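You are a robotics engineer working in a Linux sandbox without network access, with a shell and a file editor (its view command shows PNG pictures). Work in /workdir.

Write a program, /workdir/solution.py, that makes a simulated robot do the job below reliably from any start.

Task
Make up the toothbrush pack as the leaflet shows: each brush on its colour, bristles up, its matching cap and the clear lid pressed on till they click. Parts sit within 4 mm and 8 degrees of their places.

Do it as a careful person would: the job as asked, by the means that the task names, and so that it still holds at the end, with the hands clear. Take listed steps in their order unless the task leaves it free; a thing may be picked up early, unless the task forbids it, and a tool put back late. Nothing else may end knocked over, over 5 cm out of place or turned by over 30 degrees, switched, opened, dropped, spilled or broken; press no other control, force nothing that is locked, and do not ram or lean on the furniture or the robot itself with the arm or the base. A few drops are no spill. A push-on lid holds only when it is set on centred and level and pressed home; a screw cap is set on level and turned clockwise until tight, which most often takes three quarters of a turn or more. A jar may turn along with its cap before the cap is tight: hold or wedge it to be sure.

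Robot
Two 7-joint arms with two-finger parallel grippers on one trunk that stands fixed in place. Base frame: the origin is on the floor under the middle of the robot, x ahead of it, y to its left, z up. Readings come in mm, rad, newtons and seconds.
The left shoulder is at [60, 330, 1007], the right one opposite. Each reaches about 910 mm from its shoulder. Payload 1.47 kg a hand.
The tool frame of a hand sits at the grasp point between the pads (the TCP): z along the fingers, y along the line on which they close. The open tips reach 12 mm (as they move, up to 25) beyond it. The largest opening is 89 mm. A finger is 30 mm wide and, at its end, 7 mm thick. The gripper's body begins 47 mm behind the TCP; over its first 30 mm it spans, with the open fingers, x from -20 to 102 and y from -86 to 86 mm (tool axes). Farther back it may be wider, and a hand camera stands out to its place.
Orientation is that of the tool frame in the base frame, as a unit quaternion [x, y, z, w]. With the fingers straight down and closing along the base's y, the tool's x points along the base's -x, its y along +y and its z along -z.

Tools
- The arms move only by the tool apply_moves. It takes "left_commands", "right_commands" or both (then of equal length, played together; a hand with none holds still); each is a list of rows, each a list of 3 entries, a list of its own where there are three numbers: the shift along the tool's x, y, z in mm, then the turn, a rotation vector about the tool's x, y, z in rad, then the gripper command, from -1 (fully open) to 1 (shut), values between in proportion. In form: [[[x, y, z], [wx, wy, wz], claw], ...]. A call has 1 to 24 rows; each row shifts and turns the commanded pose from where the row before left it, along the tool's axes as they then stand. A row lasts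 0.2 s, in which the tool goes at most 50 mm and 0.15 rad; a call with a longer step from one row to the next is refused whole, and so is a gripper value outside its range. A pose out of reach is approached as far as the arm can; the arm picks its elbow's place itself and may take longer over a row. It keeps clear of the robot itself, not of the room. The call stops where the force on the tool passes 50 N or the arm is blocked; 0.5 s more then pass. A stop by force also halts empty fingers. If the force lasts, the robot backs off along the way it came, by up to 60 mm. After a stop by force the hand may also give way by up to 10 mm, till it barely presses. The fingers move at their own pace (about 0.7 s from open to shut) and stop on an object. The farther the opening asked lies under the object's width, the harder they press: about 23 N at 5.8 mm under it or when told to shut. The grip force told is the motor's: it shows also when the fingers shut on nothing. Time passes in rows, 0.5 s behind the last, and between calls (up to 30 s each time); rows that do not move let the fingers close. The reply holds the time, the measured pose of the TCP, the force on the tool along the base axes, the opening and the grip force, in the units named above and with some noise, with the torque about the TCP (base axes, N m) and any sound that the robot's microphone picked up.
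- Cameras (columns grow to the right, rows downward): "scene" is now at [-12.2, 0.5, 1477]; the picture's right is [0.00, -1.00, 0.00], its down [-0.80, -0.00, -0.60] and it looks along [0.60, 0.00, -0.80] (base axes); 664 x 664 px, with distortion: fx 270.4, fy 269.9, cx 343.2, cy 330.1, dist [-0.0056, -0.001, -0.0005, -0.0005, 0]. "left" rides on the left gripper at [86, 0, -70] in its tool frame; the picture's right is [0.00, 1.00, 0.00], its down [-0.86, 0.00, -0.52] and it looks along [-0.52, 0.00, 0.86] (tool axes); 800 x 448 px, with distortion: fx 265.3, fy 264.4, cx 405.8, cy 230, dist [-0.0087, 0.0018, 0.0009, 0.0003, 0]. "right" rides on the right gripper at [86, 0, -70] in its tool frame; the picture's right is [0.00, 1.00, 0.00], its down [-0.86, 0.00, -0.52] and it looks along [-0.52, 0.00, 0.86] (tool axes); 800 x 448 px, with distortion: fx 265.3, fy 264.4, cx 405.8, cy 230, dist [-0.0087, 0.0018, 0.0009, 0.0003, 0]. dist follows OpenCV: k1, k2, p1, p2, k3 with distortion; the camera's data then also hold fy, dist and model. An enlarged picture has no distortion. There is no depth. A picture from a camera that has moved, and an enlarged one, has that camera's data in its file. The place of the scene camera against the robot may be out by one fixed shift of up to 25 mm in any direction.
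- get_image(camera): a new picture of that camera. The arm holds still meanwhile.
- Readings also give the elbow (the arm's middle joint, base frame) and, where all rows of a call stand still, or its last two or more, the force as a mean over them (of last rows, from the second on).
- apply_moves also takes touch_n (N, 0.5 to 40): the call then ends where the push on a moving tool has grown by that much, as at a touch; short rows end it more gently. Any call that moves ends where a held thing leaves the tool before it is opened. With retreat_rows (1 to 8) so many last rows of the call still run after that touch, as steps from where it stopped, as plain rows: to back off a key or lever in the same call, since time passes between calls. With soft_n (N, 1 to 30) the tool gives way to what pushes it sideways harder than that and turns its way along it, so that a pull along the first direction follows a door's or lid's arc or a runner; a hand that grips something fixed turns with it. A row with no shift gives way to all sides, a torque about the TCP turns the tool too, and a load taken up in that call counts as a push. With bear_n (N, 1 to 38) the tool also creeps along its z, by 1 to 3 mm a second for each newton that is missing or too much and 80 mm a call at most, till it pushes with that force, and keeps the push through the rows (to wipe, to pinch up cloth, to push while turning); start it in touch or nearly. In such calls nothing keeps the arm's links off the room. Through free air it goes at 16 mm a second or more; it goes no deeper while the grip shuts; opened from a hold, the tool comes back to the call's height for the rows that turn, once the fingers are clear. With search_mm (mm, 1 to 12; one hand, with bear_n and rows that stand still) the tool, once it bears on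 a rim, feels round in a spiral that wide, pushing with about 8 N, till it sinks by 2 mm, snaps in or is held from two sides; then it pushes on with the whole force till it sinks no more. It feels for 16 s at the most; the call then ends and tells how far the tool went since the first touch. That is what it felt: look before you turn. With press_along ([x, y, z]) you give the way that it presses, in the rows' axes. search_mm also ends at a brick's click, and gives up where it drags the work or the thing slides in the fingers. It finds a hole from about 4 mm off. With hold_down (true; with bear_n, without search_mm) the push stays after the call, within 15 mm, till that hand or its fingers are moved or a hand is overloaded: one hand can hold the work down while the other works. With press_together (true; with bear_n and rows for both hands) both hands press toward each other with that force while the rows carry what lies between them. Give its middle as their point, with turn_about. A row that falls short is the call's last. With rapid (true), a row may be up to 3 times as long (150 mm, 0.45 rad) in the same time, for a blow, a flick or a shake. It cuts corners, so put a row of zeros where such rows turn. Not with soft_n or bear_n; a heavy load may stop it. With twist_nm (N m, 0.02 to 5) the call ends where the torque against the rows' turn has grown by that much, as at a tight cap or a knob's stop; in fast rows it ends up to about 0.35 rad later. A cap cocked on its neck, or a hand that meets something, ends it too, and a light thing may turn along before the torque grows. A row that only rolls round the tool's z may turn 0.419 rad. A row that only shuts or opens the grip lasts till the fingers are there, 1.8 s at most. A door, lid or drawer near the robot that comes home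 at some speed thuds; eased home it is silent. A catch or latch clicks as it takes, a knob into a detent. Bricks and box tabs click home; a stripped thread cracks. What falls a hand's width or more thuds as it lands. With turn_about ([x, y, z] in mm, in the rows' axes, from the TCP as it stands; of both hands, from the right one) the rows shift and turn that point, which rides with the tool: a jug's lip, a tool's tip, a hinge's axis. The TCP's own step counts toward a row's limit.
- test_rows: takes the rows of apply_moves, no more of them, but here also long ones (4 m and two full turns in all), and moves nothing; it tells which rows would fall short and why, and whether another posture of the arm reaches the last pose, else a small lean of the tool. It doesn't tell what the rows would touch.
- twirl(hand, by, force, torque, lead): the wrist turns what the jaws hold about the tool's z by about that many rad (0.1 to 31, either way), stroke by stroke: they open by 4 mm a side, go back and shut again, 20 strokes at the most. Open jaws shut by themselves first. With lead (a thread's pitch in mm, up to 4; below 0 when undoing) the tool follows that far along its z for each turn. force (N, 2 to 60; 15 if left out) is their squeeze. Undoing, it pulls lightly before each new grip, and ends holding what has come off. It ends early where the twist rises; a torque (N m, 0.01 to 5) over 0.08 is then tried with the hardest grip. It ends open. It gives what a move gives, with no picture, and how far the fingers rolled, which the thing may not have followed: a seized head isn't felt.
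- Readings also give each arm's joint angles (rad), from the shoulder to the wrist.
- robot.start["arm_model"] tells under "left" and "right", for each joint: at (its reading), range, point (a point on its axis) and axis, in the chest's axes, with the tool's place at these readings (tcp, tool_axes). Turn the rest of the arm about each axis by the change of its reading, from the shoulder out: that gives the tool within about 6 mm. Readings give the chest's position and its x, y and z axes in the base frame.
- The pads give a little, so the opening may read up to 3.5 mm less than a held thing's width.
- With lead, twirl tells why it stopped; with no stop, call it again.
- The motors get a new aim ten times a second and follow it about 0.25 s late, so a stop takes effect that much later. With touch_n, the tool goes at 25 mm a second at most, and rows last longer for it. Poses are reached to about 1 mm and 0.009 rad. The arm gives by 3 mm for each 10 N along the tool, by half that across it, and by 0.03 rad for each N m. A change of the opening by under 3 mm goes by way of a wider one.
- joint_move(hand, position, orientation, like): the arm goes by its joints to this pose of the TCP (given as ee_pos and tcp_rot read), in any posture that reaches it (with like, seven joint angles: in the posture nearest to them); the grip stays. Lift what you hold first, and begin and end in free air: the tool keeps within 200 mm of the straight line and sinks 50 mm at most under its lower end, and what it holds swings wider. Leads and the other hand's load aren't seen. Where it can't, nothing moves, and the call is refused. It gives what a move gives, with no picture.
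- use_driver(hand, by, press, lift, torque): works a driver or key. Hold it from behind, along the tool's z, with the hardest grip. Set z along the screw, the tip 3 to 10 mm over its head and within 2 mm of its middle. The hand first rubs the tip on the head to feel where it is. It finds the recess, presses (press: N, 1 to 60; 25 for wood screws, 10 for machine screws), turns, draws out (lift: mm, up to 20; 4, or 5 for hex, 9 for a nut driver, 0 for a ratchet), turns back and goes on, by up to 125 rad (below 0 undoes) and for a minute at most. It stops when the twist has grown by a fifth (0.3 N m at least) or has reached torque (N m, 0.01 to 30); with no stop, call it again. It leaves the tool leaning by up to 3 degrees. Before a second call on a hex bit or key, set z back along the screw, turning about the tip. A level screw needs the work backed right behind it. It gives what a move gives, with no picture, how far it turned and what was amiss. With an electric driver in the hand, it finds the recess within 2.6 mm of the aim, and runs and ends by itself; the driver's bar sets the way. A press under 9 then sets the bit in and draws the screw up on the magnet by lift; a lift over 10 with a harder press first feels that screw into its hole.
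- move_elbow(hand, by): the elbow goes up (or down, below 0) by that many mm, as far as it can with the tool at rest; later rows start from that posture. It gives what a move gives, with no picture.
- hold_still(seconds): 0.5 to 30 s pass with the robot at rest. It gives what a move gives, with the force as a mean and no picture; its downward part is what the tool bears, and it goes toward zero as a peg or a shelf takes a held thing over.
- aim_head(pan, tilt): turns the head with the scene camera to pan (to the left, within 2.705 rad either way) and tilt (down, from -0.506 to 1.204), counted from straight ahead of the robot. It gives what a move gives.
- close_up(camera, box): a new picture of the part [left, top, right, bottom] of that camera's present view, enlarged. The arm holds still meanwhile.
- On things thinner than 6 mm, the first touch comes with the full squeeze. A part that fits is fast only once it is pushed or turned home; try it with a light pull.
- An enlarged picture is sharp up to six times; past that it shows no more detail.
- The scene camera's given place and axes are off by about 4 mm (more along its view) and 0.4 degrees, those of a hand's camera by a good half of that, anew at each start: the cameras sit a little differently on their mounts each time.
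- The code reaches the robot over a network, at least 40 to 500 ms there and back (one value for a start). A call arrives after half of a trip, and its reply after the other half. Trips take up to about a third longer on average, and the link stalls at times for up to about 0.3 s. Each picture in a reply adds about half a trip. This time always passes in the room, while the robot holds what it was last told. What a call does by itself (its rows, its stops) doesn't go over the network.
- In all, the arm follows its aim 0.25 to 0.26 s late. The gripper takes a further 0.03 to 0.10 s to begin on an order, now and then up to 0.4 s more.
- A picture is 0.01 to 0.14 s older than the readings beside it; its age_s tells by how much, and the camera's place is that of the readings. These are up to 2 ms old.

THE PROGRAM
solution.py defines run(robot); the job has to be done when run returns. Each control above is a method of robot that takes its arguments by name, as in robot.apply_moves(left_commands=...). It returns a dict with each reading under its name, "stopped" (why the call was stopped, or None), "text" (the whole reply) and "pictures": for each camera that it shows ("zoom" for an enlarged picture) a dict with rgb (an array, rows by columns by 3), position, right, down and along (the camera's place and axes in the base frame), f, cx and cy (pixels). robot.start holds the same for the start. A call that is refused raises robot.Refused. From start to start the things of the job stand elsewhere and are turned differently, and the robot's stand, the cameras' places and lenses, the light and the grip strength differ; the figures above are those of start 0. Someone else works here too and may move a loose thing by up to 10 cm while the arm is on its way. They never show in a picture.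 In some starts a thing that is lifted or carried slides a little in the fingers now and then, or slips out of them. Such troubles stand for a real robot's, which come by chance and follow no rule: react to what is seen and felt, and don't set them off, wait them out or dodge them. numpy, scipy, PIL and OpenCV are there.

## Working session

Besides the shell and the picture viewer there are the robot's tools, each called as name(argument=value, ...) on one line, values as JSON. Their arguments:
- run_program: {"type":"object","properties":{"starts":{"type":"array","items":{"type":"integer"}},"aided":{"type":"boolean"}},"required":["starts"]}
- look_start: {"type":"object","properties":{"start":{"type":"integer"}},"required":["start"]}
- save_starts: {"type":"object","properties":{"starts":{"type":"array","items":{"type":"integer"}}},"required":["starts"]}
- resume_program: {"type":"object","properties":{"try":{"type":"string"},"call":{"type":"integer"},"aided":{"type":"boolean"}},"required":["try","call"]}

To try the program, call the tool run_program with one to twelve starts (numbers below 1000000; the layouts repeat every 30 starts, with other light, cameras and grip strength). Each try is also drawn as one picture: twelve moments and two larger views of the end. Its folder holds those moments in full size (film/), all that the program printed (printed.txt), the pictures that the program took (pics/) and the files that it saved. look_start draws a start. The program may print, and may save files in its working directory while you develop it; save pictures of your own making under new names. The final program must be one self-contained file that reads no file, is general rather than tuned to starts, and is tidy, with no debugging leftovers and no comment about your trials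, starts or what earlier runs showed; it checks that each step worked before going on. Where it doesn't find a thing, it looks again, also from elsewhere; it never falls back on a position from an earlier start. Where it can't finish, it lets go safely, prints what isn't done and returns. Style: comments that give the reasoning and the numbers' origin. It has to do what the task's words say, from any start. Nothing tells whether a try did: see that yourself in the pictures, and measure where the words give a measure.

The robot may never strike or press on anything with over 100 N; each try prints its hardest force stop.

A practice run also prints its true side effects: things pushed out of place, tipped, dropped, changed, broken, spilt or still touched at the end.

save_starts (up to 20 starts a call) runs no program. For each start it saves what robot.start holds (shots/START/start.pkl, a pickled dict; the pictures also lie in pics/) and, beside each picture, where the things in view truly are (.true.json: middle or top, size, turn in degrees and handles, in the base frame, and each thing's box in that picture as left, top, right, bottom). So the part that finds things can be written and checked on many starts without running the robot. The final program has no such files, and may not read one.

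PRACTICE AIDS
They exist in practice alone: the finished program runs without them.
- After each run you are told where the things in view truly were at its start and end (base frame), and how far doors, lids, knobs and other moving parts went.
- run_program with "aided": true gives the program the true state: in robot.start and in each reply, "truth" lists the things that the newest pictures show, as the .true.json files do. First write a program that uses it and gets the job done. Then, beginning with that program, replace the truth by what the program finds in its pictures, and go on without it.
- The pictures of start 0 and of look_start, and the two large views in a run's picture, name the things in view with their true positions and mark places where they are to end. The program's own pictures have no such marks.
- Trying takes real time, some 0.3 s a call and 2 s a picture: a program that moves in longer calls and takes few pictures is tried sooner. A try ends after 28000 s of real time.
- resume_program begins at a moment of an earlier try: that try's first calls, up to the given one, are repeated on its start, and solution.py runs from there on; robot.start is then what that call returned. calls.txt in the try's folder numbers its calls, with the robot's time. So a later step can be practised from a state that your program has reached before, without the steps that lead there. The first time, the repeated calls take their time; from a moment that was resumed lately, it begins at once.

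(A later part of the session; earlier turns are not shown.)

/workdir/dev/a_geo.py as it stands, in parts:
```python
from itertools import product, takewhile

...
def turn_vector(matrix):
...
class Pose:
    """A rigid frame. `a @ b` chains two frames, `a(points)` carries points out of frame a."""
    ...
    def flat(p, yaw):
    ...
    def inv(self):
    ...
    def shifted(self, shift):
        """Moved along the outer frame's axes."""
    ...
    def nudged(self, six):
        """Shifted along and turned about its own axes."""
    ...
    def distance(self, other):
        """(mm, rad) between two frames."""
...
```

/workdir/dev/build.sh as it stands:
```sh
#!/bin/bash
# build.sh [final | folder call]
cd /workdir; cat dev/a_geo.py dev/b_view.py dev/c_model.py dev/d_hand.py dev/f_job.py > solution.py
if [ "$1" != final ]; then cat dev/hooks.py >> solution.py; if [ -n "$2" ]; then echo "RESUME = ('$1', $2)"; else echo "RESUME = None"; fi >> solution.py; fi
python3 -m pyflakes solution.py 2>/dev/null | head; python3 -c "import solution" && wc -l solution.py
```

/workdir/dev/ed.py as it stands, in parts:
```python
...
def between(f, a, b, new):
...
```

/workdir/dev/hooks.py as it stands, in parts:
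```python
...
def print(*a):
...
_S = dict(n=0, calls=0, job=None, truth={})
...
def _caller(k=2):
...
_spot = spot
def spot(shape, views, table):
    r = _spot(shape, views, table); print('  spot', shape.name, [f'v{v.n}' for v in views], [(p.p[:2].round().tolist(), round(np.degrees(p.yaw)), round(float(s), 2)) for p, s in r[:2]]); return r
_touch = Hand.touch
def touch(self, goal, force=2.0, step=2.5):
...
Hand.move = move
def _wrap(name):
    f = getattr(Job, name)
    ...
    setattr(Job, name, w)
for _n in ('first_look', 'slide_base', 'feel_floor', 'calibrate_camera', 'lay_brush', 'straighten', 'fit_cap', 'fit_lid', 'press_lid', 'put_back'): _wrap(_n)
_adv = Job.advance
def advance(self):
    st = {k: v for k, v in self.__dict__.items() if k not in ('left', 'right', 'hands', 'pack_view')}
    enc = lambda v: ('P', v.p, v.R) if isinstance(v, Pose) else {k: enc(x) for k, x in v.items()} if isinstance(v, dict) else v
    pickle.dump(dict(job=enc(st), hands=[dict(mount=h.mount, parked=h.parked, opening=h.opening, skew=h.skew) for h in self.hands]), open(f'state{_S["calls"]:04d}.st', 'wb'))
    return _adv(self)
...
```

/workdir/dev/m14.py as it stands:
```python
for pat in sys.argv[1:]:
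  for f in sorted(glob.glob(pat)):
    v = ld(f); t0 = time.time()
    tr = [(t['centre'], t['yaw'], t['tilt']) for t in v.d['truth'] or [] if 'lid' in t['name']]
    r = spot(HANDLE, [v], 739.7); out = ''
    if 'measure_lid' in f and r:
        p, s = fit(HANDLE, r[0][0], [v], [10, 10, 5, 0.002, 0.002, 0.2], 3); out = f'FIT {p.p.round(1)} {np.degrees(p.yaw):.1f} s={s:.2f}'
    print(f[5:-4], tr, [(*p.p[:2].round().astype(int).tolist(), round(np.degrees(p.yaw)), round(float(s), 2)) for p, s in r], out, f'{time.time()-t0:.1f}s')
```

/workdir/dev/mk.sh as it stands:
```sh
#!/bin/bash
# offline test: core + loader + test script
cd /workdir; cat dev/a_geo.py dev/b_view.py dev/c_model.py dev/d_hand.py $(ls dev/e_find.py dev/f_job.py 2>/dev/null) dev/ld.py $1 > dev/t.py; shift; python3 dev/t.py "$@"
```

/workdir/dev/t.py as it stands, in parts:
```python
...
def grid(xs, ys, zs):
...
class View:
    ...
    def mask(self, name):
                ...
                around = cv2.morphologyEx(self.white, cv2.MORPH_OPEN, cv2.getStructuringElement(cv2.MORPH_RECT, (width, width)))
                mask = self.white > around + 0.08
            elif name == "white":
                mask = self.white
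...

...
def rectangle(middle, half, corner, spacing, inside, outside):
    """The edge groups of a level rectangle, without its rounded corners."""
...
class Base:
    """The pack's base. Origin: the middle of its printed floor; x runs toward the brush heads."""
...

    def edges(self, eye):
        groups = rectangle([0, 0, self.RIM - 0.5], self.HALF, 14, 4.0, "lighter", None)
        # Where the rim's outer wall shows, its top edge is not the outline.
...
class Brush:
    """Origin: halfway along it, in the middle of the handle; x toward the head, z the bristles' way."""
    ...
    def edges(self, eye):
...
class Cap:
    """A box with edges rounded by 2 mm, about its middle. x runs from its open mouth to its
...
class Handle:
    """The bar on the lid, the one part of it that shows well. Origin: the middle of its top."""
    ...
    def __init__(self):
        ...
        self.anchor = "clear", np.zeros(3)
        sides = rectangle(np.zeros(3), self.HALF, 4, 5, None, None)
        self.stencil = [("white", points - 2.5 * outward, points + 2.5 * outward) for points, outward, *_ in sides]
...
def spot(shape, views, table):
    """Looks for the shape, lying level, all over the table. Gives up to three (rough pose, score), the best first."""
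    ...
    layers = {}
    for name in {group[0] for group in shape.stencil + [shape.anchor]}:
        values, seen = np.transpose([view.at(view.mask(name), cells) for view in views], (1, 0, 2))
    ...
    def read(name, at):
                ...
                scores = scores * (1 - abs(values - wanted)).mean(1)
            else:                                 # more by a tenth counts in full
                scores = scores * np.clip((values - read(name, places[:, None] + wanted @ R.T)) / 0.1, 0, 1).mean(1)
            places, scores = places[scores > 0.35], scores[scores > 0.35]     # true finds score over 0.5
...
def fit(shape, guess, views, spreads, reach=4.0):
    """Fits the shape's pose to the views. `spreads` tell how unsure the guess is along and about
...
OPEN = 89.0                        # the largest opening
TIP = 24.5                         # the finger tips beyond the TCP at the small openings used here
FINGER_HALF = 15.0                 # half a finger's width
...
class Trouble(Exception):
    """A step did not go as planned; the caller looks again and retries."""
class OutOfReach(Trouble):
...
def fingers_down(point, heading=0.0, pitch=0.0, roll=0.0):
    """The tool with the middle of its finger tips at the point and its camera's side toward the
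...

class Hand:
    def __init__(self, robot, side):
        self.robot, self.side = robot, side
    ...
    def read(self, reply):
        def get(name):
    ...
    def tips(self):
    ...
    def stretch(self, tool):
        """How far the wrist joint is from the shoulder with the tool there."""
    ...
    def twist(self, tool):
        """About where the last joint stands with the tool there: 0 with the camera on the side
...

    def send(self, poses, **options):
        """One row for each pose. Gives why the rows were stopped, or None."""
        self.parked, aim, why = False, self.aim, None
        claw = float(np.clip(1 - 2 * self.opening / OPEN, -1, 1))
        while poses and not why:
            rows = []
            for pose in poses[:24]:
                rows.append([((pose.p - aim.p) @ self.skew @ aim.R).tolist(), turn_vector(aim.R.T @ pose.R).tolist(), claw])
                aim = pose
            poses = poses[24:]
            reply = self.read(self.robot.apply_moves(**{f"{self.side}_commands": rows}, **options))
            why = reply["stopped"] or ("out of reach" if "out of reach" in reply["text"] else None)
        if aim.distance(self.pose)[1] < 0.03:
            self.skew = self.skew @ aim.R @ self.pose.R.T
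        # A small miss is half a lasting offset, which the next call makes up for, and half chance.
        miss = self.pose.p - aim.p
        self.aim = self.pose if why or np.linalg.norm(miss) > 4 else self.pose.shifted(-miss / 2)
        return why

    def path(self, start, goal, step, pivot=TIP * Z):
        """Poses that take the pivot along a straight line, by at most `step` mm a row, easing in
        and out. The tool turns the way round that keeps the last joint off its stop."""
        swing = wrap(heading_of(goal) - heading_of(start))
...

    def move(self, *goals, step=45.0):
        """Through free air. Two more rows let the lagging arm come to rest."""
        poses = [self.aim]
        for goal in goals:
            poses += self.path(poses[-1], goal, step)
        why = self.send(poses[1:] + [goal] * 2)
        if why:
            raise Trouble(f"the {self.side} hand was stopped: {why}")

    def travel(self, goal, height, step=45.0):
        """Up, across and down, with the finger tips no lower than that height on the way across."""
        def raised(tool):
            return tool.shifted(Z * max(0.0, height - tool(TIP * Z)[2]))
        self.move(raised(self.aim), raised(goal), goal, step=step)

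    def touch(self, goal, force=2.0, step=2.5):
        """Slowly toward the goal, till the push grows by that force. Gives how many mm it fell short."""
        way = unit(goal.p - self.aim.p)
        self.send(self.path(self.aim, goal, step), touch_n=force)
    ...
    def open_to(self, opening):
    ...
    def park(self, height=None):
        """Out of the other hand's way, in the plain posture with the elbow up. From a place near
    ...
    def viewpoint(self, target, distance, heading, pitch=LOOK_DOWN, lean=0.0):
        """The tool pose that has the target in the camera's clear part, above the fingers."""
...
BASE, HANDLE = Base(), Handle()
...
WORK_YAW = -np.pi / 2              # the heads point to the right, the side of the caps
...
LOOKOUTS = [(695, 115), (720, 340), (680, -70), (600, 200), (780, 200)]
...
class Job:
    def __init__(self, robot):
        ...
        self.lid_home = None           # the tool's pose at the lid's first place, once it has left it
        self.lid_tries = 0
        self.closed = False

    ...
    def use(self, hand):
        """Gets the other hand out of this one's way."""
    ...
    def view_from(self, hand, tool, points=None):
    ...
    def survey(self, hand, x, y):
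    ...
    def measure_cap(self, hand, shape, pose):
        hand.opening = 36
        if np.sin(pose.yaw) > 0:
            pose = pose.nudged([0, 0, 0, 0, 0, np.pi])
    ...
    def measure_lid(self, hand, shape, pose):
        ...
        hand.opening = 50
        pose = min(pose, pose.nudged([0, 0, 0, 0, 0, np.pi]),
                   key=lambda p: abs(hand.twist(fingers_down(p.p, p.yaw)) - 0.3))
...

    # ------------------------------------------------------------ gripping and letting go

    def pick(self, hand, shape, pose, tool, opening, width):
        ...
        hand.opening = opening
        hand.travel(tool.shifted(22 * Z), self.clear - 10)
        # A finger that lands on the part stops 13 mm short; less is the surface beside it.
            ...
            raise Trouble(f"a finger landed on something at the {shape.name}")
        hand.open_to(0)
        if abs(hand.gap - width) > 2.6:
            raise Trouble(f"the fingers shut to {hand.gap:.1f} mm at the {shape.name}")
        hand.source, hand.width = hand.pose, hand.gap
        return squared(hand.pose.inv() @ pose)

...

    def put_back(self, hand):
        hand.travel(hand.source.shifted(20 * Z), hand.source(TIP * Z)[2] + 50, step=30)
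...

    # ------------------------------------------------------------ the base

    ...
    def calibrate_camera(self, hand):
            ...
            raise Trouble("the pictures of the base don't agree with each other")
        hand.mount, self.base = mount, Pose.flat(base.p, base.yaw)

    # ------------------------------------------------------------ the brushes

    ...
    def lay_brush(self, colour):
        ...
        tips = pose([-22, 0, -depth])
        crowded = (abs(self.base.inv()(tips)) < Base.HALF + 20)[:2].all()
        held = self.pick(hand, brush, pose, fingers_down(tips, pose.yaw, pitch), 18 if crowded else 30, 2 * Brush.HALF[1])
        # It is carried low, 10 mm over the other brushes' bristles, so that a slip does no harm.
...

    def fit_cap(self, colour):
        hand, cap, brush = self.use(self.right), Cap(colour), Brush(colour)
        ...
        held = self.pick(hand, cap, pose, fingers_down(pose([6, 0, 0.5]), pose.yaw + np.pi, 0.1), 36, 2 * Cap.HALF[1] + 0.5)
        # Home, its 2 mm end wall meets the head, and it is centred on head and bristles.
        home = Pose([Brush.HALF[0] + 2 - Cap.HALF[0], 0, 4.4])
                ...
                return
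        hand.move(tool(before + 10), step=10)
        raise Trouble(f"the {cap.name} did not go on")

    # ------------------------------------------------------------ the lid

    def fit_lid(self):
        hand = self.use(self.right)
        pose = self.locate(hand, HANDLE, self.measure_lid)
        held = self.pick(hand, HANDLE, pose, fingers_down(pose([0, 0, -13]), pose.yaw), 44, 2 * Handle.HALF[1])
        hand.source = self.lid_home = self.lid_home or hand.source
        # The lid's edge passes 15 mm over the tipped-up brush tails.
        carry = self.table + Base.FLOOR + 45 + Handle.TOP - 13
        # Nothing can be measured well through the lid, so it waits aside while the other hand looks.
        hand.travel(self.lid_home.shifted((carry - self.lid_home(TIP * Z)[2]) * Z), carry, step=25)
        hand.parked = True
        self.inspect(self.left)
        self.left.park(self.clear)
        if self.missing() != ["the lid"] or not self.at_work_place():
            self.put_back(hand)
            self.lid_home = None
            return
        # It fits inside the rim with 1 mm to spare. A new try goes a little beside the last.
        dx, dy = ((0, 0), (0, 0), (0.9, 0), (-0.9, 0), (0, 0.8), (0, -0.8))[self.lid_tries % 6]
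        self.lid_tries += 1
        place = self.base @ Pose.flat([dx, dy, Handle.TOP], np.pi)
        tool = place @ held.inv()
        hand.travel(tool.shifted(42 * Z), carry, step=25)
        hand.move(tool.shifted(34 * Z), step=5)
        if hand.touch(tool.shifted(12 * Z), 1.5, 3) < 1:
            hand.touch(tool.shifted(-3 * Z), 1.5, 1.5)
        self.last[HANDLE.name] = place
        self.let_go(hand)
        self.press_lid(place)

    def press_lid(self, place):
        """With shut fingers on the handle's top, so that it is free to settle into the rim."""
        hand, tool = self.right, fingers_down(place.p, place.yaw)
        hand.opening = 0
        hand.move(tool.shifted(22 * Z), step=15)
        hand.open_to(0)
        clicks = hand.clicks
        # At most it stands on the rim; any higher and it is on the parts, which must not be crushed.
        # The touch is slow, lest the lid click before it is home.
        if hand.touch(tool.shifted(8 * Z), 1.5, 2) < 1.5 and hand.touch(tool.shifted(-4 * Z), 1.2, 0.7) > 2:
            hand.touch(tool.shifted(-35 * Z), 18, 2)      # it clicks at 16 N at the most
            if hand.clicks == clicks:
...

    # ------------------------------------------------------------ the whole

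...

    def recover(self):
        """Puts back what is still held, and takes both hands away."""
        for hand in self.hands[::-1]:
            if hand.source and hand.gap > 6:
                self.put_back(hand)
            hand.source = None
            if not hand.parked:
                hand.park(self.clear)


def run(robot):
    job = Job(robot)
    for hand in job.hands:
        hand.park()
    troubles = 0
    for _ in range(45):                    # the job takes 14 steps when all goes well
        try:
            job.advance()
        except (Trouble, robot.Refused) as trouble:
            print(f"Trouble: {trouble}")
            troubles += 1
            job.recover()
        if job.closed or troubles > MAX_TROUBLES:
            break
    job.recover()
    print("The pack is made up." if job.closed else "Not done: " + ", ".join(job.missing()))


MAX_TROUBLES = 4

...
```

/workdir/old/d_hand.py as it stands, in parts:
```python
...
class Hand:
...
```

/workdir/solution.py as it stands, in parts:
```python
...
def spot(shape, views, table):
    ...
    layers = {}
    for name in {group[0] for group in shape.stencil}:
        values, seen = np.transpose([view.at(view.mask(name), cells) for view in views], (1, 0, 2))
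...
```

View /workdir/m1.png

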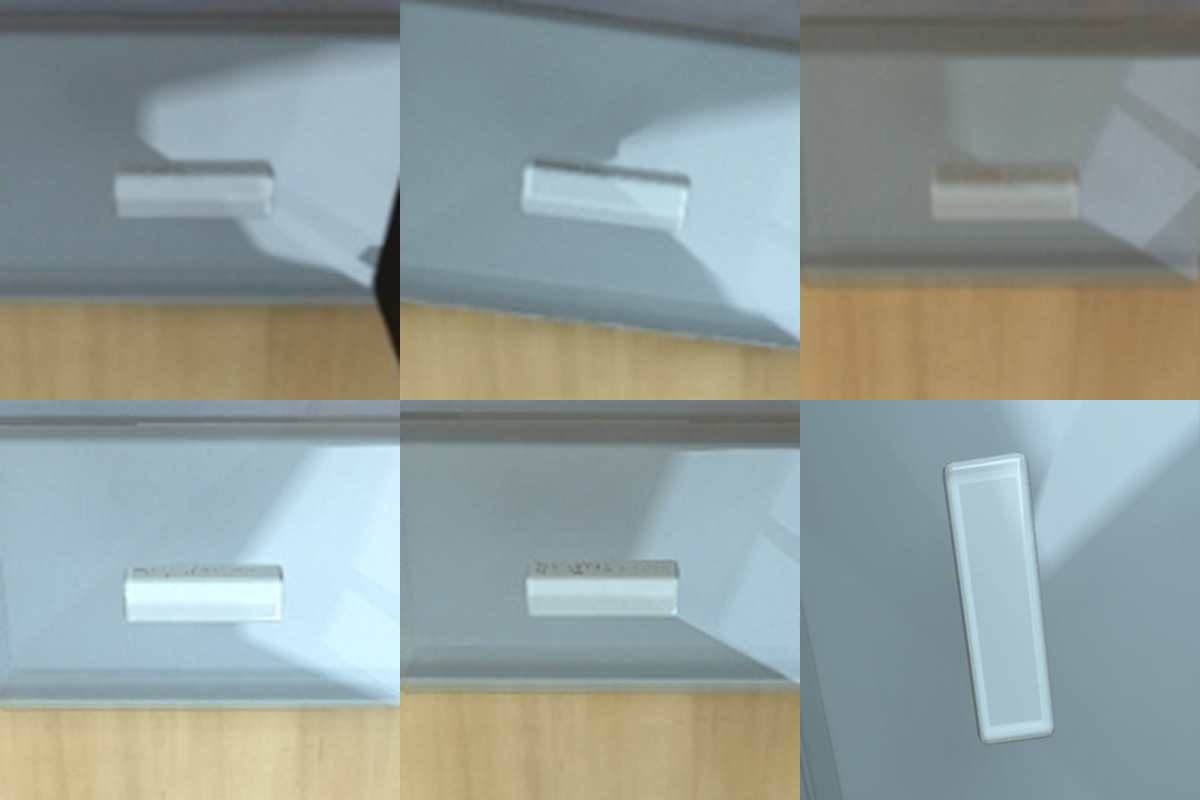

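```bash
cd /workdir && cat > /tmp/e.py <<'E'
import sys; sys.path.insert(0,'dev'); from ed import *
sub(V, "mask = self.white > around + 0.08", "mask = (self.white > around + 0.04) & (sat < 0.35)")
between(M, '''        sides = rectangle(np.zeros(3), self.HALF, 4, 5, None, None)''', '''    def edges(self, eye):
        # Its top looks lighter''', '''        sides = [(points - 2.5 * outward, points + 2.5 * outward)
                 for points, outward, *_ in rectangle(np.zeros(3), self.HALF, 4, 5, None, None)]
        # A gleam on the roof can wipe out one end, so the two count together.
        self.stencil = [("clear", grid(np.linspace(-28, 28, 7), (-5, 5), [0]), 1), ("white", *sides[1]), ("white", *sides[3]),
                        ("white", *np.concatenate([sides[0], sides[2]], 1))]

''')
sub(M, "for group in shape.stencil + [shape.anchor]}", "for group in shape.stencil}")
sub(M, '''# more by a tenth counts in full''', '''# more by 7 % counts in full''')
sub(M, '''wanted @ R.T)) / 0.1, 0, 1)''', '''wanted @ R.T)) / 0.07, 0, 1)''')
E
python3 /tmp/e.py; bash dev/mk.sh dev/m14.py 'runs/02[57]_*/002_r_survey.pkl' 'runs/027_start18/05[358]_r*' 'runs/027_start1[579]/*measure_lid*' 'runs/027_start1[569]/0[3-9]*_r_survey*' | cut -c1-170
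```

```text
025_start11/002_r_survey [([683.0, -334.0, 769.0], 0.0, 0)] [(681, -332, 0, 1.0), (702, -180, 180, 0.76), (657, -178, 0, 0.76)]  2.9s
025_start12/002_r_survey [([683.0, -284.0, 769.0], 0.0, 0)] [(682, -282, 0, 1.0), (703, -136, 0, 0.82), (689, -166, 104, 0.75)]  2.2s
025_start13/002_r_survey [([683.0, -284.0, 769.0], 0.0, 0)] [(681, -280, 0, 1.0), (778, -168, -90, 0.75), (594, -166, 99, 0.74)]  1.6s
025_start14/002_r_survey [([733.0, -284.0, 769.0], 0.0, 0)] [(739, -134, 0, 0.9), (697, -134, 0, 0.88), (818, -168, 87, 0.77)]  2.4s
027_start15/002_r_survey [([667.0, -234.0, 769.0], -8.0, 0)] [(667, -233, -8, 0.81), (859, -23, 89, 0.73), (775, -138, 75, 0.66)]  2.9s
027_start16/002_r_survey [([683.0, -334.0, 769.0], 0.0, 0)] [(685, -330, 0, 1.0), (703, -178, 0, 0.98), (659, -177, 0, 0.81)]  3.6s
027_start17/002_r_survey [([733.0, -384.0, 769.0], 0.0, 0)] [(734, -383, 0, 0.94), (746, -222, 0, 0.81), (466, -120, 135, 0.79)]  2.1s
027_start18/002_r_survey [([683.0, -334.0, 769.0], 0.0, 0)] [(684, -333, 0, 1.0), (600, -207, 96, 0.76), (663, -178, 1, 0.74)]  2.2s
027_start19/002_r_survey [([683.0, -334.0, 769.0], 0.0, 0)] [(685, -332, -1, 1.0), (704, -178, 0, 0.92), (660, -178, 0, 0.88)]  2.7s
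027_start20/002_r_survey [([683.0, -284.0, 769.0], 0.0, 0)] [(684, -283, -1, 0.96), (704, -135, 180, 0.86), (661, -135, 0, 0.73)]  3.8s
027_start18/053_r_measure_lid [([652.0, -3.0, 772.0], 91.0, 3)] [(653, -3, 90, 1.0), (706, -21, 92, 0.64), (705, 8, 92, 0.57)] FIT [651.2  -3.  797.5] 90.8 s=1.00 0.7s
027_start18/055_r_survey [([652.0, -3.0, 772.0], 91.0, 3)] [(469, -121, 138, 0.69), (850, -218, -99, 0.61), (863, -167, -99, 0.59)]  1.4s
027_start18/058_r_survey [([652.0, -3.0, 772.0], 91.0, 3)] [(652, -3, 91, 0.98), (598, 58, 92, 0.59), (476, 13, 23, 0.53)]  1.6s
027_start15/061_r_measure_lid [([667.0, -235.0, 769.0], -8.0, 0)] [(668, -236, 174, 0.89), (662, -320, -5, 0.44)] FIT [ 667.6 -235.4  792.2] 172.4 s=0.97 0.4s
027_start15/063_r_measure_lid [([667.0, -234.0, 769.0], -8.0, 0)] [(668, -234, 174, 0.84), (662, -320, 176, 0.42)] FIT [ 667.5 -234.1  791.9] 172.9 s=0.98 0.4s
027_start15/065_r_measure_lid [([667.0, -235.0, 769.0], -8.0, 0)] [(668, -236, 174, 0.86), (661, -320, -3, 0.39)] FIT [ 667.2 -235.3  791.9] 172.9 s=0.96 0.4s
027_start17/051_r_measure_lid [([733.0, -384.0, 769.0], 0.0, 0)] [(733, -383, 1, 1.0)] FIT [ 733.3 -383.8  791.5] 0.3 s=1.00 0.4s
027_start17/053_r_measure_lid [([648.0, -59.0, 772.0], 90.0, 3)] [(647, -59, 92, 0.96), (702, -76, -90, 0.59), (702, -42, 90, 0.58)] FIT [646.2 -58.4 796.5] 90.7 s=0.97 0
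027_start19/056_r_measure_lid [([683.0, -334.0, 769.0], 0.0, 0)] [(683, -335, 0, 1.0)] FIT [ 683.  -334.7  792.4] 0.3 s=1.00 0.4s
027_start19/058_r_measure_lid [([653.0, -7.0, 772.0], 90.0, 3)] [(653, -7, 91, 1.0), (600, 10, 90, 0.62), (706, -26, 88, 0.62)] FIT [651.9  -6.9 795.8] 89.9 s=0.97 0.7s
027_start15/047_r_survey [([667.0, -234.0, 769.0], -8.0, 0)] [(668, -233, 172, 0.83), (859, -23, 88, 0.74), (684, -124, 102, 0.62)]  2.7s
027_start16/035_r_survey [([683.0, -334.0, 769.0], 0.0, 0)] [(683, -332, 0, 1.0), (598, -204, 91, 0.69), (596, -39, 90, 0.65)]  3.3s
027_start19/045_r_survey [([683.0, -334.0, 769.0], 0.0, 0)] [(683, -332, -1, 1.0), (848, -112, 90, 0.6), (616, -23, 90, 0.54)]  2.1s
```

```bash
cd /workdir && ls runs/*/002_r*.pkl | tr '\n' ' '; cat > dev/m16.py <<'E'
fs = sorted(glob.glob('runs/0[12]*/002_r*.pkl')) + ['runs/027_start18/058_r_survey.pkl']
def ev(variant):
    h = Handle()
    sides = [(points - 2.5 * outward, points + 2.5 * outward) for points, outward, *_ in rectangle(np.zeros(3), h.HALF, 4, 5, None, None)]
    inner = ("clear", grid(np.linspace(-28, 28, 7), (-5, 5), [0]), 1)
    ring = np.vstack([grid(np.linspace(-60, 60, 9), (-36, -24, 24, 36), [0]), grid((-60, -48, 48, 60), (-10, 0, 10), [0])])
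    longs = [("white", *sides[1]), ("white", *sides[3])]; ends = ("white", *np.concatenate([sides[0], sides[2]], 1))
    alls = ("white", *np.concatenate([sides[1], sides[3]], 1))
    h.stencil = {0: [inner, *longs, ends, ("vivid", ring, 0)], 1: [inner, alls, ends, ("grey", ring, 1)], 2: [inner, alls, ends, ("grey", ring, 1), ("clear", ring, 0)]}[variant]
    out = []
    for f in fs:
        v = ld(f)
        t = [t for t in v.d.get('truth') or [] if 'lid' in t['name']]
        if not t: continue
        v.masks['grey'] = (v.sat < 0.35).astype(np.float32)
        r = spot(h, [v], 739.7)
        hit = [np.hypot(*(p.p[:2] - t[0]['centre'][:2])) < 10 for p, s in r]
        out.append(f"{f[14:16]}:{max([s for (p, s), k in zip(r, hit) if k] + [0]):.2f}/{max([s for (p, s), k in zip(r, hit) if not k] + [0]):.2f}")
    print(variant, ' '.join(out), flush=True)
ev(int(sys.argv[1]))
E
cat dev/a_geo.py dev/b_view.py dev/c_model.py dev/d_hand.py dev/f_job.py dev/ld.py dev/m16.py > dev/t.py; for i in 0 1 2; do python3 dev/t.py $i & done; wait; nproc
```

```text
runs/020_start10/002_r_survey.pkl runs/020_start11/002_r_survey.pkl runs/025_start11/002_r_survey.pkl runs/025_start12/002_r_survey.pkl runs/025_start13/002_r_survey.pkl runs/025_start14/002_r_survey.pkl runs/027_start15/002_r_survey.pkl runs/027_start16/002_r_survey.pkl runs/027_start17/002_r_survey.pkl runs/027_start18/002_r_survey.pkl runs/027_start19/002_r_survey.pkl runs/027_start20/002_r_survey.pkl 0 11:0.99/0.70 12:0.99/0.70 13:0.99/0.71 14:0.00/0.77 15:0.80/0.63 16:0.99/0.82 17:0.94/0.70 18:0.99/0.71 19:0.99/0.78 20:0.96/0.73 18:0.94/0.53
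2 11:0.75/0.00 12:0.94/0.37 13:0.83/0.00 14:0.49/0.39 15:0.75/0.39 16:0.68/0.00 17:0.68/0.00 18:0.94/0.00 19:0.70/0.00 20:0.73/0.00 18:0.37/0.00
1 11:0.99/0.51 12:0.99/0.63 13:0.99/0.56 14:0.73/0.57 15:0.80/0.66 16:0.99/0.67 17:0.94/0.49 18:0.99/0.57 19:0.99/0.50 20:0.97/0.69 18:0.90/0.40
2
```

```bash
cd /workdir && cat > /tmp/e.py <<'E'
import sys; sys.path.insert(0,'dev'); from ed import *
between(M, '''        # A gleam on the roof can wipe out one end''', '''    def edges(self, eye):
        # Its top looks lighter''', '''        roof = np.vstack([grid(np.linspace(-60, 60, 9), (-36, -24, 24, 36), [0]), grid((-60, -48, 48, 60), (-10, 0, 10), [0])])
        # A patch of light under the lid can wipe out an edge, so opposite edges count together.
        self.stencil = [("clear", grid(np.linspace(-28, 28, 7), (-5, 5), [0]), 1), ("grey", roof, 1),
                        ("white", *np.concatenate(sides[1::2], 1)), ("white", *np.concatenate(sides[::2], 1))]

''')
sub(V, '''            elif name == "white":''', '''            elif name == "grey":        # whatever is seen through the lid
                mask = sat < 0.42
            elif name == "white":''')

# ---- hands
between(H, '    def send(self, poses, **options):', '    def path(self', '''    def send(self, poses, **options):
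        """One row for each pose. Gives why the rows were stopped, or None."""
        self.parked, aim, why = False, self.aim, None
        claw = float(np.clip(1 - 2 * self.opening / OPEN, -1, 1))
        while poses and not why:
            rows = []
            for pose in poses[:24]:
                rows.append([((pose.p - aim.p) @ self.skew @ aim.R).tolist(), turn_vector(aim.R.T @ pose.R).tolist(), claw])
                aim = pose
            poses = poses[24:]
            why = self.read(self.robot.apply_moves(**{f"{self.side}_commands": rows}, **options))["stopped"]
        if aim.distance(self.pose)[1] < 0.03:
            self.skew = self.skew @ aim.R @ self.pose.R.T
        # A small miss is half a lasting offset, which the next call makes up for, and half chance.
        miss = self.pose.p - aim.p
        self.aim = self.pose if why or np.linalg.norm(miss) > 4 else self.pose.shifted(-miss / 2)
        if self.source and self.gap < 6:
            self.source = None
            raise Trouble(f"the {self.side} hand has lost what it held")
        return why

''')
between(H, '    def move(self, *goals, step=45.0):', '    def travel(self', '''    def move(self, *goals, step=45.0):
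        """Through free air. Two more rows let the lagging arm come to rest. An arm that was
        stretched on the way may end beside the goal; it then makes up the rest."""
        for _ in range(2):
            poses = [self.aim]
            for goal in goals:
                poses += self.path(poses[-1], goal, step)
            why = self.send(poses[1:] + [goal] * 2)
            if why:
                raise Trouble(f"the {self.side} hand was stopped: {why}")
            shift, angle = self.pose.distance(goal)
            if shift < 4 and angle < 0.03:
                return
            goals = [goal]
        if shift > 8 or angle > 0.06:
            raise OutOfReach(f"the {self.side} hand can't reach {goal.p.round()}")

''')
sub(H, '''class Hand:
''', '''def finger_room(tool, opening, boxes):
    """The least gap between the fingers and upright boxes, each (the middle of its top, half sizes)."""
    xs, y = np.linspace(-FINGER_HALF, FINGER_HALF, 7), opening / 2
    # A finger is 7 mm thick at its end and twice that from 10 mm up.
    points = tool(np.vstack([grid(xs, (-y - 7, -y, y, y + 7), [TIP]), grid(xs, (-y - 14, y + 14), [TIP - 10])]))
    gaps = [np.c_[abs(top.inv()(points)[:, :2]) - half, points[:, 2] - top.p[2]].max(1).min() for top, half in boxes]
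    return min(gaps, default=np.inf)


class Hand:
''')

# ---- job
between(J, '''        self.lid_tries = 0
''', '''        self.closed = False''', '''        # The caps lie with their mouths toward the base, give or take a quarter turn: their yaw, by colour.
        self.cap_yaw = dict.fromkeys(Base.LANES, WORK_YAW)
        self.blocked = Counter()       # how often a finger has landed on something, by the part's name
''')
sub('dev/a_geo.py', 'from itertools', 'from collections import Counter\nfrom itertools')
sub(J, '''        if np.sin(pose.yaw) > 0:''', '''        if np.cos(pose.yaw - self.cap_yaw[shape.colour]) < 0:''')
between(J, '''        pose = min(pose, pose.nudged([0, 0, 0, 0, 0, np.pi]),''', '''    # ------------------------------------------------------------ gripping''', '''        for _ in range(3):
            heading = min(pose.yaw, pose.yaw + np.pi, key=lambda yaw: abs(hand.twist(fingers_down(pose.p, yaw)) - 0.3))
            view = self.view_from(hand, hand.viewpoint(pose.p, 170, heading), pose(shape.extent))
            fits = [fit(shape, find, [view], [10, 10, 5, 0.002, 0.002, 0.2], 3) for find, _ in spot(shape, [view], self.table)]
            guess, (pose, share) = pose, max(fits, key=lambda result: result[1], default=(pose, 0))
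            if share < 0.72:
                return None
            if np.linalg.norm((pose.p - guess.p)[:2]) < 6:
                break
        return pose if np.cos(pose.yaw - heading) > 0 else pose.nudged([0, 0, 0, 0, 0, np.pi])

''')
between(J, '''        hand.travel(tool.shifted(22 * Z), self.clear - 10)''', '''        hand.open_to(0)
        if abs(hand.gap - width)''', '''        hand.travel(tool.shifted(30 * Z), self.clear - 10)
        # A finger that lands on a part stops 9 mm short or more; less is the surface beside it.
        if hand.touch(tool, 3, 4) > 7 and hand.touch(tool, 3, 2) > 7:
            self.blocked[shape.name] += 1
            raise Trouble(f"a finger landed on something at the {shape.name}")
''')
sub(J, "        hand.source, hand.width = hand.pose, hand.gap\n", "        hand.source = hand.pose\n")
between(J, '    def put_back(self, hand):', '    # ------------------------------------------------------------ the base', '''    def set_down(self, hand, tool):
        hand.travel(tool.shifted(20 * Z), tool(TIP * Z)[2] + 50, step=30)
        hand.touch(tool.shifted(-8 * Z))
        self.let_go(hand)

''')
sub(J, '''        hand.mount, self.base = mount, Pose.flat(base.p, base.yaw)
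''', '''        hand.mount, self.base = mount, Pose.flat(base.p, base.yaw)
        hand.overview.camera = hand.overview.told.nudged(mount)
''')
sub(J, '''        crowded = (abs(self.base.inv()(tips)) < Base.HALF + 20)[:2].all()
''', '')
sub(J, "18 if crowded else 30,", "18,")
between(J, '''    def fit_cap(self, colour):''', '''        # Home, its 2 mm end wall meets the head''', '''    def cap_grip(self, hand, cap, pose):
        """Chooses the grip that has room among the other caps and the lid. Gives the tool's pose,
        the width between the fingers and whether the cap can be pushed on with that grip."""
        boxes = [(find.shifted(Cap.HALF[2] * Z), Cap.HALF[:2]) for colour in set(Base.LANES) - self.capped - {cap.colour}
                 for find, _ in spot(Cap(colour), [hand.overview], self.table)[:1]]
        boxes += [(find.shifted(-Handle.HEIGHT * Z), Handle.LID_HALF) for find, _ in spot(HANDLE, [hand.overview], self.table)[:1]]
        # Gripped high and toward the closed end, it shows its mouth and passes between the other brushes.
        # Any other grip, by a corner or by the ends, serves only to get it out of the crowd.
        grips = [(fingers_down(pose([x, 0, 0.5]), pose.yaw + np.pi, 0.1), 2 * Cap.HALF[1] + 0.5, x in (6, 1, 10))
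                 for x in (6, 1, 10, -8, 22, -22)]
        grips += [(fingers_down(pose([0, y, 0.5]), pose.yaw + way), 2 * Cap.HALF[0] + 0.5, False)
                  for y in (0, 8, -8, 15, -15) for way in (-np.pi / 2, np.pi / 2) if np.cos(pose.yaw + way) > 0]
        grips.sort(key=lambda grip: -min(finger_room(grip[0], grip[1] + 6, boxes), 2.5))
        return grips[self.blocked[cap.name] % len(grips)]

    def fit_cap(self, colour):
        hand, cap, brush = self.use(self.right), Cap(colour), Brush(colour)
        if self.blocked[cap.name]:
            self.survey(hand, *LOOKOUTS[0])
        pose = self.locate(hand, cap, self.measure_cap)
        self.cap_yaw[colour] = pose.yaw
        tool, width, workable = self.cap_grip(hand, cap, pose)
        if not workable:                   # it is laid crosswise on the free table before the heads
            held = self.pick(hand, cap, pose, tool, width + 6, width)
            spare = [self.base @ Pose.flat([Base.HALF[0] + 21, 0, Cap.HALF[2] - Base.FLOOR], way) for way in (np.pi / 2, -np.pi / 2)]
            place = min(spare, key=lambda place: abs(hand.twist(place @ held.inv())))
            self.last[cap.name], self.cap_yaw[colour], self.blocked[cap.name] = place, place.yaw, 0
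            return self.set_down(hand, place @ held.inv())
        self.hold_brush(colour)
        held = self.pick(hand, cap, pose, tool, width + 6, width)
''')
sub(J, '''        hand.move(tool(before + 10), step=10)
        raise Trouble''', '''        hand.move(tool(before + 10), step=10)
        self.cap_yaw[colour] += np.pi      # perhaps that was its closed end
        raise Trouble''')
between(J, '''    def fit_lid(self):''', '''    # ------------------------------------------------------------ the whole''', '''    def fit_lid(self):
        hand = self.use(self.right)
        pose = self.locate(hand, HANDLE, self.measure_lid)
        # With the wrist leaning back the arm reaches the pack wherever it stands.
        tool = fingers_down(pose([0, 0, -10]), pose.yaw, 0.25)
        held = self.pick(hand, HANDLE, pose, tool, 44, 2 * Handle.HALF[1])
        hand.source = self.lid_home = self.lid_home or hand.source
        # The lid's edge passes 15 mm over the tipped-up brush tails.
        carry = self.table + Base.FLOOR + 45 + Handle.TOP - 10
        # Nothing can be measured well through the lid, so it waits aside while the other hand looks.
        hand.travel(self.lid_home.shifted((carry - self.lid_home(TIP * Z)[2]) * Z), carry, step=25)
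        hand.parked = True
        self.inspect(self.left)
        self.left.park(self.clear)
        if self.missing() != ["the lid"] or not self.at_work_place():
            self.lid_home = None
            return self.set_down(hand, hand.source)
        place = self.base @ Pose.flat([0, 0, Handle.TOP], np.pi)
        tool = place @ held.inv()
        hand.travel(tool.shifted(42 * Z), carry, step=25)
        hand.move(tool.shifted(34 * Z), step=5)
        hand.touch(tool.shifted(13 * Z), 2, 3)
        # It is let go only once it stands on the base, or the second time that it meets something higher up.
        if hand.touch(tool.shifted(-3 * Z), 2, 1.5) > 11:
            hand.touch(tool.shifted(-3 * Z), 2, 1.5)
        self.last[HANDLE.name] = place
        self.let_go(hand)
        self.press_lid(place)

    def press_lid(self, place):
        """The lid has 1 mm to spare inside the rim, about what the arm errs by, so it often lands with
        a side on the rim. Shut fingers feel its height, push it till it has dropped in, and press."""
        hand = self.use(min(self.hands, key=lambda hand: hand.stretch(fingers_down(place.p))))
        hand.opening, clicks = 0, hand.clicks

        def tool(point):
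            return fingers_down(place(point), place.yaw)

        for side in (Y, -Y, X, -X) * 2 + (None,):
            hand.travel(tool(16 * Z), place.p[2] + 16, step=25)
            hand.touch(tool(8 * Z), 1.5, 2)
            hand.touch(tool(-4 * Z), 1.2, 0.7)     # slowly, lest the lid click before it is home
            # Inside the rim it stands 2 mm high, with a side on it 4 mm, and at most 5.5 mm.
            height = hand.tips[2] - place.p[2]
            if not -2 < height < 8:
                raise Trouble(f"the lid is not on the base; its handle was felt {height:.0f} mm high")
            if height < 3 or hand.clicks > clicks:
                hand.touch(tool(-35 * Z), 18, 2)   # it clicks at 16 N at the most
                if hand.clicks == clicks:
                    hand.touch(tool(-35 * Z), 12, 2)
            hand.move(hand.aim.shifted(16 * Z), step=10)
            if hand.clicks > clicks:
                self.closed = True
                return
            if side is not None:                   # the handle is pushed to 2.5 mm past its place
                meet = side * (Handle.HALF + [FINGER_HALF, 7, 0]) - 5 * Z
                hand.travel(tool(meet + 7 * side), place.p[2] + 16, step=12)
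                hand.touch(tool(meet - 2.5 * side), 4, 1.2)
                hand.move(tool(meet + 5 * side), step=5)
        raise Trouble("the lid did not click")

''')
between(J, '''    def recover(self):''', '''MAX_TROUBLES = 4''', '''    def recover(self):
        """Puts back what is still held, and takes both hands away."""
        for hand in self.hands[::-1]:
            if hand.source:
                self.set_down(hand, hand.source)
            if not hand.parked:
                hand.park(self.clear)


def run(robot):
    job = Job(robot)
    for hand in job.hands:
        hand.park()
    troubles, troubled = 0, False
    for _ in range(60):                    # the job takes 14 steps when all goes well
        try:
            if troubled or job.closed:
                job.recover()
            if job.closed or troubles > MAX_TROUBLES:
                break
            troubled = False
            job.advance()
        except (Trouble, robot.Refused) as trouble:
            print(f"Trouble: {trouble}")
            troubles, troubled = troubles + 1, True
    print("The pack is made up." if job.closed else "Not done: " + ", ".join(job.missing()))


''')
sub(K, "'press_lid', 'put_back')", "'press_lid', 'set_down')")
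sub(K, '''_wrap(name):''', '''_wrap(name):''')
sub(K, '''_adv = Job.advance''', '''_cg = Job.cap_grip
def cap_grip(self, hand, cap, pose):
    g = _cg(self, hand, cap, pose); print('  grip', pose.inv()(g[0](TIP * Z)), g[1:]); return g
Job.cap_grip = cap_grip
_adv = Job.advance''')
sub(K, '''r = _spot(shape, views, table); print(''', '''r = _spot(shape, views, table)
    if _caller() != 'cap_grip': print(''')
sub(K, '''for p, s in r[:2]]); return r''', '''for p, s in r[:2]])
    return r''')
sub(K, '''enc = lambda v: ('P', v.p, v.R) if isinstance(v, Pose) else {k: enc(x) for k, x in v.items()} if isinstance(v, dict) else v''', '''enc = lambda v: ('P', v.p, v.R) if isinstance(v, Pose) else {k: enc(x) for k, x in v.items()} if type(v) is dict else v''')
sub(K, '''for k, x in v.items()} if isinstance(v, dict) else v
        init''', '''for k, x in v.items()} if type(v) is dict else v
        init''')
E
python3 /tmp/e.py; bash dev/mk.sh dev/m14.py 'runs/025_start14/002_r_survey.pkl' 'runs/027_start1[56]/002_r_survey.pkl' 'runs/027_start18/05[38]_r*' 'runs/027_start1[79]/*measure_lid*' | cut -c1-170; dev/build.sh; ls runs/027_start16/*.st
```

```text
025_start14/002_r_survey [([733.0, -284.0, 769.0], 0.0, 0)] [(818, -168, 88, 0.79), (729, -282, 180, 0.73), (638, -162, 94, 0.65)]  5.4s
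027_start15/002_r_survey [([667.0, -234.0, 769.0], -8.0, 0)] [(667, -233, -8, 0.8), (775, -138, 74, 0.76), (599, -109, 95, 0.67)]  5.8s
027_start16/002_r_survey [([683.0, -334.0, 769.0], 0.0, 0)] [(685, -331, 0, 0.99), (702, -178, 0, 0.81), (600, -205, 92, 0.71)]  6.3s
027_start18/053_r_measure_lid [([652.0, -3.0, 772.0], 91.0, 3)] [(652, -3, 91, 0.75), (650, 35, 179, 0.43), (706, -21, 93, 0.38)] FIT [651.2  -3.  797.5] 90.8 s=1.00 0.9s
027_start18/058_r_survey [([652.0, -3.0, 772.0], 91.0, 3)] [(652, -3, 91, 0.95), (629, -28, -172, 0.44), (669, -19, 25, 0.41)]  2.3s
027_start17/051_r_measure_lid [([733.0, -384.0, 769.0], 0.0, 0)] [(733, -383, 1, 0.82)] FIT [ 733.3 -383.8  791.5] 0.3 s=1.00 0.3s
027_start17/053_r_measure_lid [([648.0, -59.0, 772.0], 90.0, 3)] [(647, -59, 92, 0.72), (622, -92, 12, 0.35)] FIT [646.2 -58.4 796.5] 90.7 s=0.98 1.1s
027_start19/056_r_measure_lid [([683.0, -334.0, 769.0], 0.0, 0)] [(683, -335, 0, 0.85)] FIT [ 683.  -334.7  792.4] 0.3 s=1.00 0.5s
027_start19/058_r_measure_lid [([653.0, -7.0, 772.0], 90.0, 3)] [(652, -7, 91, 0.78), (652, 30, 0, 0.47), (680, -49, -2, 0.42)] FIT [651.9  -6.9 795.8] 89.9 s=0.97 1.3s
1343 solution.py
runs/027_start16/state0002.st
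runs/027_start16/state0008.st
runs/027_start16/state0020.st
runs/027_start16/state0038.st
runs/027_start16/state0051.st
runs/027_start16/state0068.st
runs/027_start16/state0085.st
runs/027_start16/state0102.st
runs/027_start16/state0119.st
runs/027_start16/state0137.st
runs/027_start16/state0160.st
runs/027_start16/state0179.st
runs/027_start16/state0198.st
```

```bash
cd /workdir && sed -i 's/mask = sat < 0.42/mask = sat < 0.36/' dev/b_view.py && dev/build.sh 027_start16 160
```

```text
1343 solution.py
```

resume_program(try="027_start16", call=160, aided=true)

```text
start 16: the program ran to its end; ended at 860 s after 172 calls; force stops 0; side effects: none; picture: runs/028_start16/film.png
truly, at the start (base frame, mm): toothbrush pack base middle [701.0, -20.0, 750.0], turned -85.0 degrees; blue toothbrush middle [710.0, 250.0, 763.0], turned 168.0 degrees; pink toothbrush middle [613.0, 271.0, 763.0], turned 168.0 degrees; green toothbrush middle [759.0, 240.0, 763.0], turned 168.0 degrees; orange toothbrush middle [661.0, 261.0, 763.0], turned 168.0 degrees; blue brush cap middle [658.0, -217.0, 754.0], turned 180.0 degrees; pink brush cap middle [758.0, -217.0, 754.0], turned 180.0 degrees; green brush cap middle [608.0, -217.0, 754.0], turned 180.0 degrees; orange brush cap middle [708.0, -217.0, 754.0], turned 180.0 degrees; pack lid middle [683.0, -334.0, 769.0], turned 0.0 degrees; cap tray middle [683.0, -297.0, 747.0], turned -90.0 degrees; toothbrush tray middle [686.0, 254.0, 747.0], turned -102.0 degrees
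truly, at the end (base frame, mm): toothbrush pack base middle [652.0, -27.0, 750.0], turned -89.0 degrees; blue toothbrush middle [605.0, -27.0, 762.0], turned -179.0 degrees; pink toothbrush middle [636.0, -28.0, 762.0], turned -179.0 degrees; green toothbrush middle [667.0, -26.0, 762.0], turned -179.0 degrees; orange toothbrush middle [698.0, -27.0, 762.0], turned -179.0 degrees; blue brush cap middle [606.0, -105.0, 756.0], turned -179.0 degrees; pink brush cap middle [637.0, -106.0, 756.0], turned -179.0 degrees; green brush cap middle [668.0, -104.0, 756.0], turned -180.0 degrees; orange brush cap middle [699.0, -105.0, 756.0], turned -179.0 degrees; pack lid middle [652.0, -27.0, 771.0], turned 91.0 degrees; cap tray middle [683.0, -297.0, 747.0], turned -90.0 degrees; toothbrush tray middle [686.0, 254.0, 747.0], turned -102.0 degrees
The pack is made up.
calls 332 pictures 25 clock 859.5 real 466
```

```bash
cd /workdir; grep -v "fit inspect" runs/028_start16/log.txt | grep -E "^==|grip|Trouble|touch (pick|fit_lid|press_lid|set_down)|!" | sed -E 's/\.0\b//g; s/ +/ /g' | cut -c1-170
```

```text
== fit_cap ['blue'] c174 t=428.8
 grip [10. 0. 0.5] (np.float64(16.5), True)
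 touch pick c187 short=-0.3 err=[-0.1 -1.3 0.3 -0.1 -0.1 -0.2] gap=22.4 F=[-0.4, 0.4, 0]
 fit check_grip blue cap v6 s=0.99 d=[-0. 0.3 0.6 0. 0. -0. ] at [ 597.5 -151.2 770.3] -89.7 [([597, -152, 770], -180, 90)]
 ! c197 apply_moves None ['heard: snap']
== fit_cap ['pink'] c207 t=516.7
 grip [ 6. -0. 0.5] (np.float64(16.5), True)
 touch pick c219 short=0.4 err=[ 0.8 0.9 -0.4 0.1 -0.1 0.1] gap=22.4 F=[-0.4, -0.1, 0.1]
 fit check_grip pink cap v11 s=0.98 d=[-0. -0.1 -0.3 0. -0. 0. ] at [ 630.2 -149.4 767.4] -89.3 [([630, -150, 768], -179, 90)]
 ! c229 apply_moves ['heard: snap']
== fit_cap ['green'] c239 t=603.8
 grip [6. 0. 0.5] (np.float64(16.5), True)
 touch pick c251 short=-0.7 err=[ 0.2 1.3 0.7 0.1 -0.2 0. ] gap=22.5 F=[0.4, 0.3, 0.1]
 fit check_grip green cap v16 s=0.98 d=[-0. 0.2 -0.7 0. -0. -0. ] at [ 660. -149.7 769.8] -89.6 [([660, -150, 771], -180, 91)]
 ! c261 apply_moves ['heard: snap']
== fit_cap ['orange'] c271 t=689.8
 grip [ 6. -0. 0.5] (np.float64(16.5), True)
 touch pick c283 short=-1.7 err=[ 0.7 0.1 1.8 -0.2 0.1 0.3] gap=22.4 F=[0.1, -0.7, 0.1]
 fit check_grip orange cap v21 s=0.76 d=[-0. 0.1 -0.6 0. -0. 0. ] at [ 695.6 -148.4 767.7] -89.6 [([696, -149, 769], -179, 90)]
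 ! c293 apply_moves None ['heard: snap']
== fit_lid [] c304 t=776.3
 touch pick c310 short=0.5 err=[-0.6 -0.5 -0.7 -0.2 -0.1 0.1] gap=44.4 F=[-0.3, -1.1, 0.2]
 touch fit_lid c320 short=0.1 err=[-0.7 0.7 -0.3 0.1 -0.1 -0.1] gap=22.1 F=[0.4, 0, -1.4]
 touch fit_lid c321 short=2.5 err=[-0.4 0.6 -2.7 -0. -0. 0.2] gap=22.1 F=[-0.1, 0.4, 0.4]
== press_lid [] c324 t=839.1
 touch press_lid c326 short=-0.4 err=[-0.5 -0.1 0.3 0. -0.2 0.1] gap=0.1 F=[-0.5, 0.3, 1]
 ! c327 apply_moves ['heard: snap']
 touch press_lid c327 short=5.8 err=[-0.4 -0.2 -5.8 0. -0.2 0.1] gap=0.1 F=[0.3, -0.5, -0.1]
 touch press_lid c328 short=36.7 err=[ 0.4 0.5 -36.8 -0.5 -0. 0.1] gap=0.1 F=[-1.3, 0.7, 1.6]
```

```bash
cd /workdir && cat > /tmp/e.py <<'E'
import sys; sys.path.insert(0,'dev'); from ed import *
between(J, '''            hand.touch(tool(8 * Z), 1.5, 2)''', '''            if hand.clicks > clicks:
                self.closed = True''', '''            # Inside the rim it stands 2 mm high, with a side on the rim 4 mm, and on all of it 5.5 mm.
            hand.touch(tool(8 * Z), 1.5, 2)
            hand.touch(tool(2.3 * Z), 1.2, 0.8)
            height = hand.tips[2] - place.p[2]
            if height > 7.5:
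                raise Trouble(f"the lid stands on something, {height:.0f} mm too high")
            for force in (18, 26):                 # it clicks at 16 N at the most
                if height < 3.3 and hand.clicks == clicks and hand.touch(tool(-14 * Z), force, 2) < 8:
                    raise Trouble("the lid's handle is not where it was let go")
            hand.move(hand.aim.shifted(16 * Z), step=10)
''')
sub(K, '''_adv = Job.advance''', '''_pick = Job.pick
def pick(self, hand, shape, *a):
    held = _pick(self, hand, shape, *a)
    if shape is HANDLE and INJECT and not _S.get('injected'):
        r = np.random.default_rng(int(abs(hand.pose.p[0]) * 10)); e = np.r_[r.uniform(-3, 3, 2), 0, 0, 0, r.uniform(-0.015, 0.015)]
        print('  inject', e * [1, 1, 1, 57, 57, 57]); _S['injected'] = True
        return held.nudged(e)
    return held
Job.pick = pick
INJECT = True
_adv = Job.advance''')
sub(J, "MAX_TROUBLES = 4", "MAX_TROUBLES = 6")
E
python3 /tmp/e.py; dev/build.sh; cat > dev/sm.sh <<'E'
#!/bin/bash
# sm.sh run-prefix : troubles and the lid's story of each try
for r in /workdir/runs/$1*; do echo "## ${r##*/} $(grep -c '^== ' $r/log.txt) steps; $(tail -1 $r/log.txt)"; awk '/^== /{s=$2 $3 " " $4} /^Trouble|^Not done|Traceback|Error/{print "   " s ": " $0} /^== (straighten|set_down)/{print "   " $0} / grip /&&!/\[ ?6\./&&!/check/{print "   " s $0}' $r/log.txt | cut -c1-160
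echo "   lid: $(grep -E 'touch (press_lid|fit_lid)|heard|inject' $r/log.txt | awk '/inject|fit_lid/{f=1} f' | sed -E 's/ +touch (f|p)[a-z]+_lid c[0-9]+ short=([-0-9.]+).*/\1\2/; s/.*snap.*/SNAP/; s/ +/ /g' | tr '\n' ' ')"; done
E
chmod +x dev/sm.sh
```

```text
1352 solution.py
```

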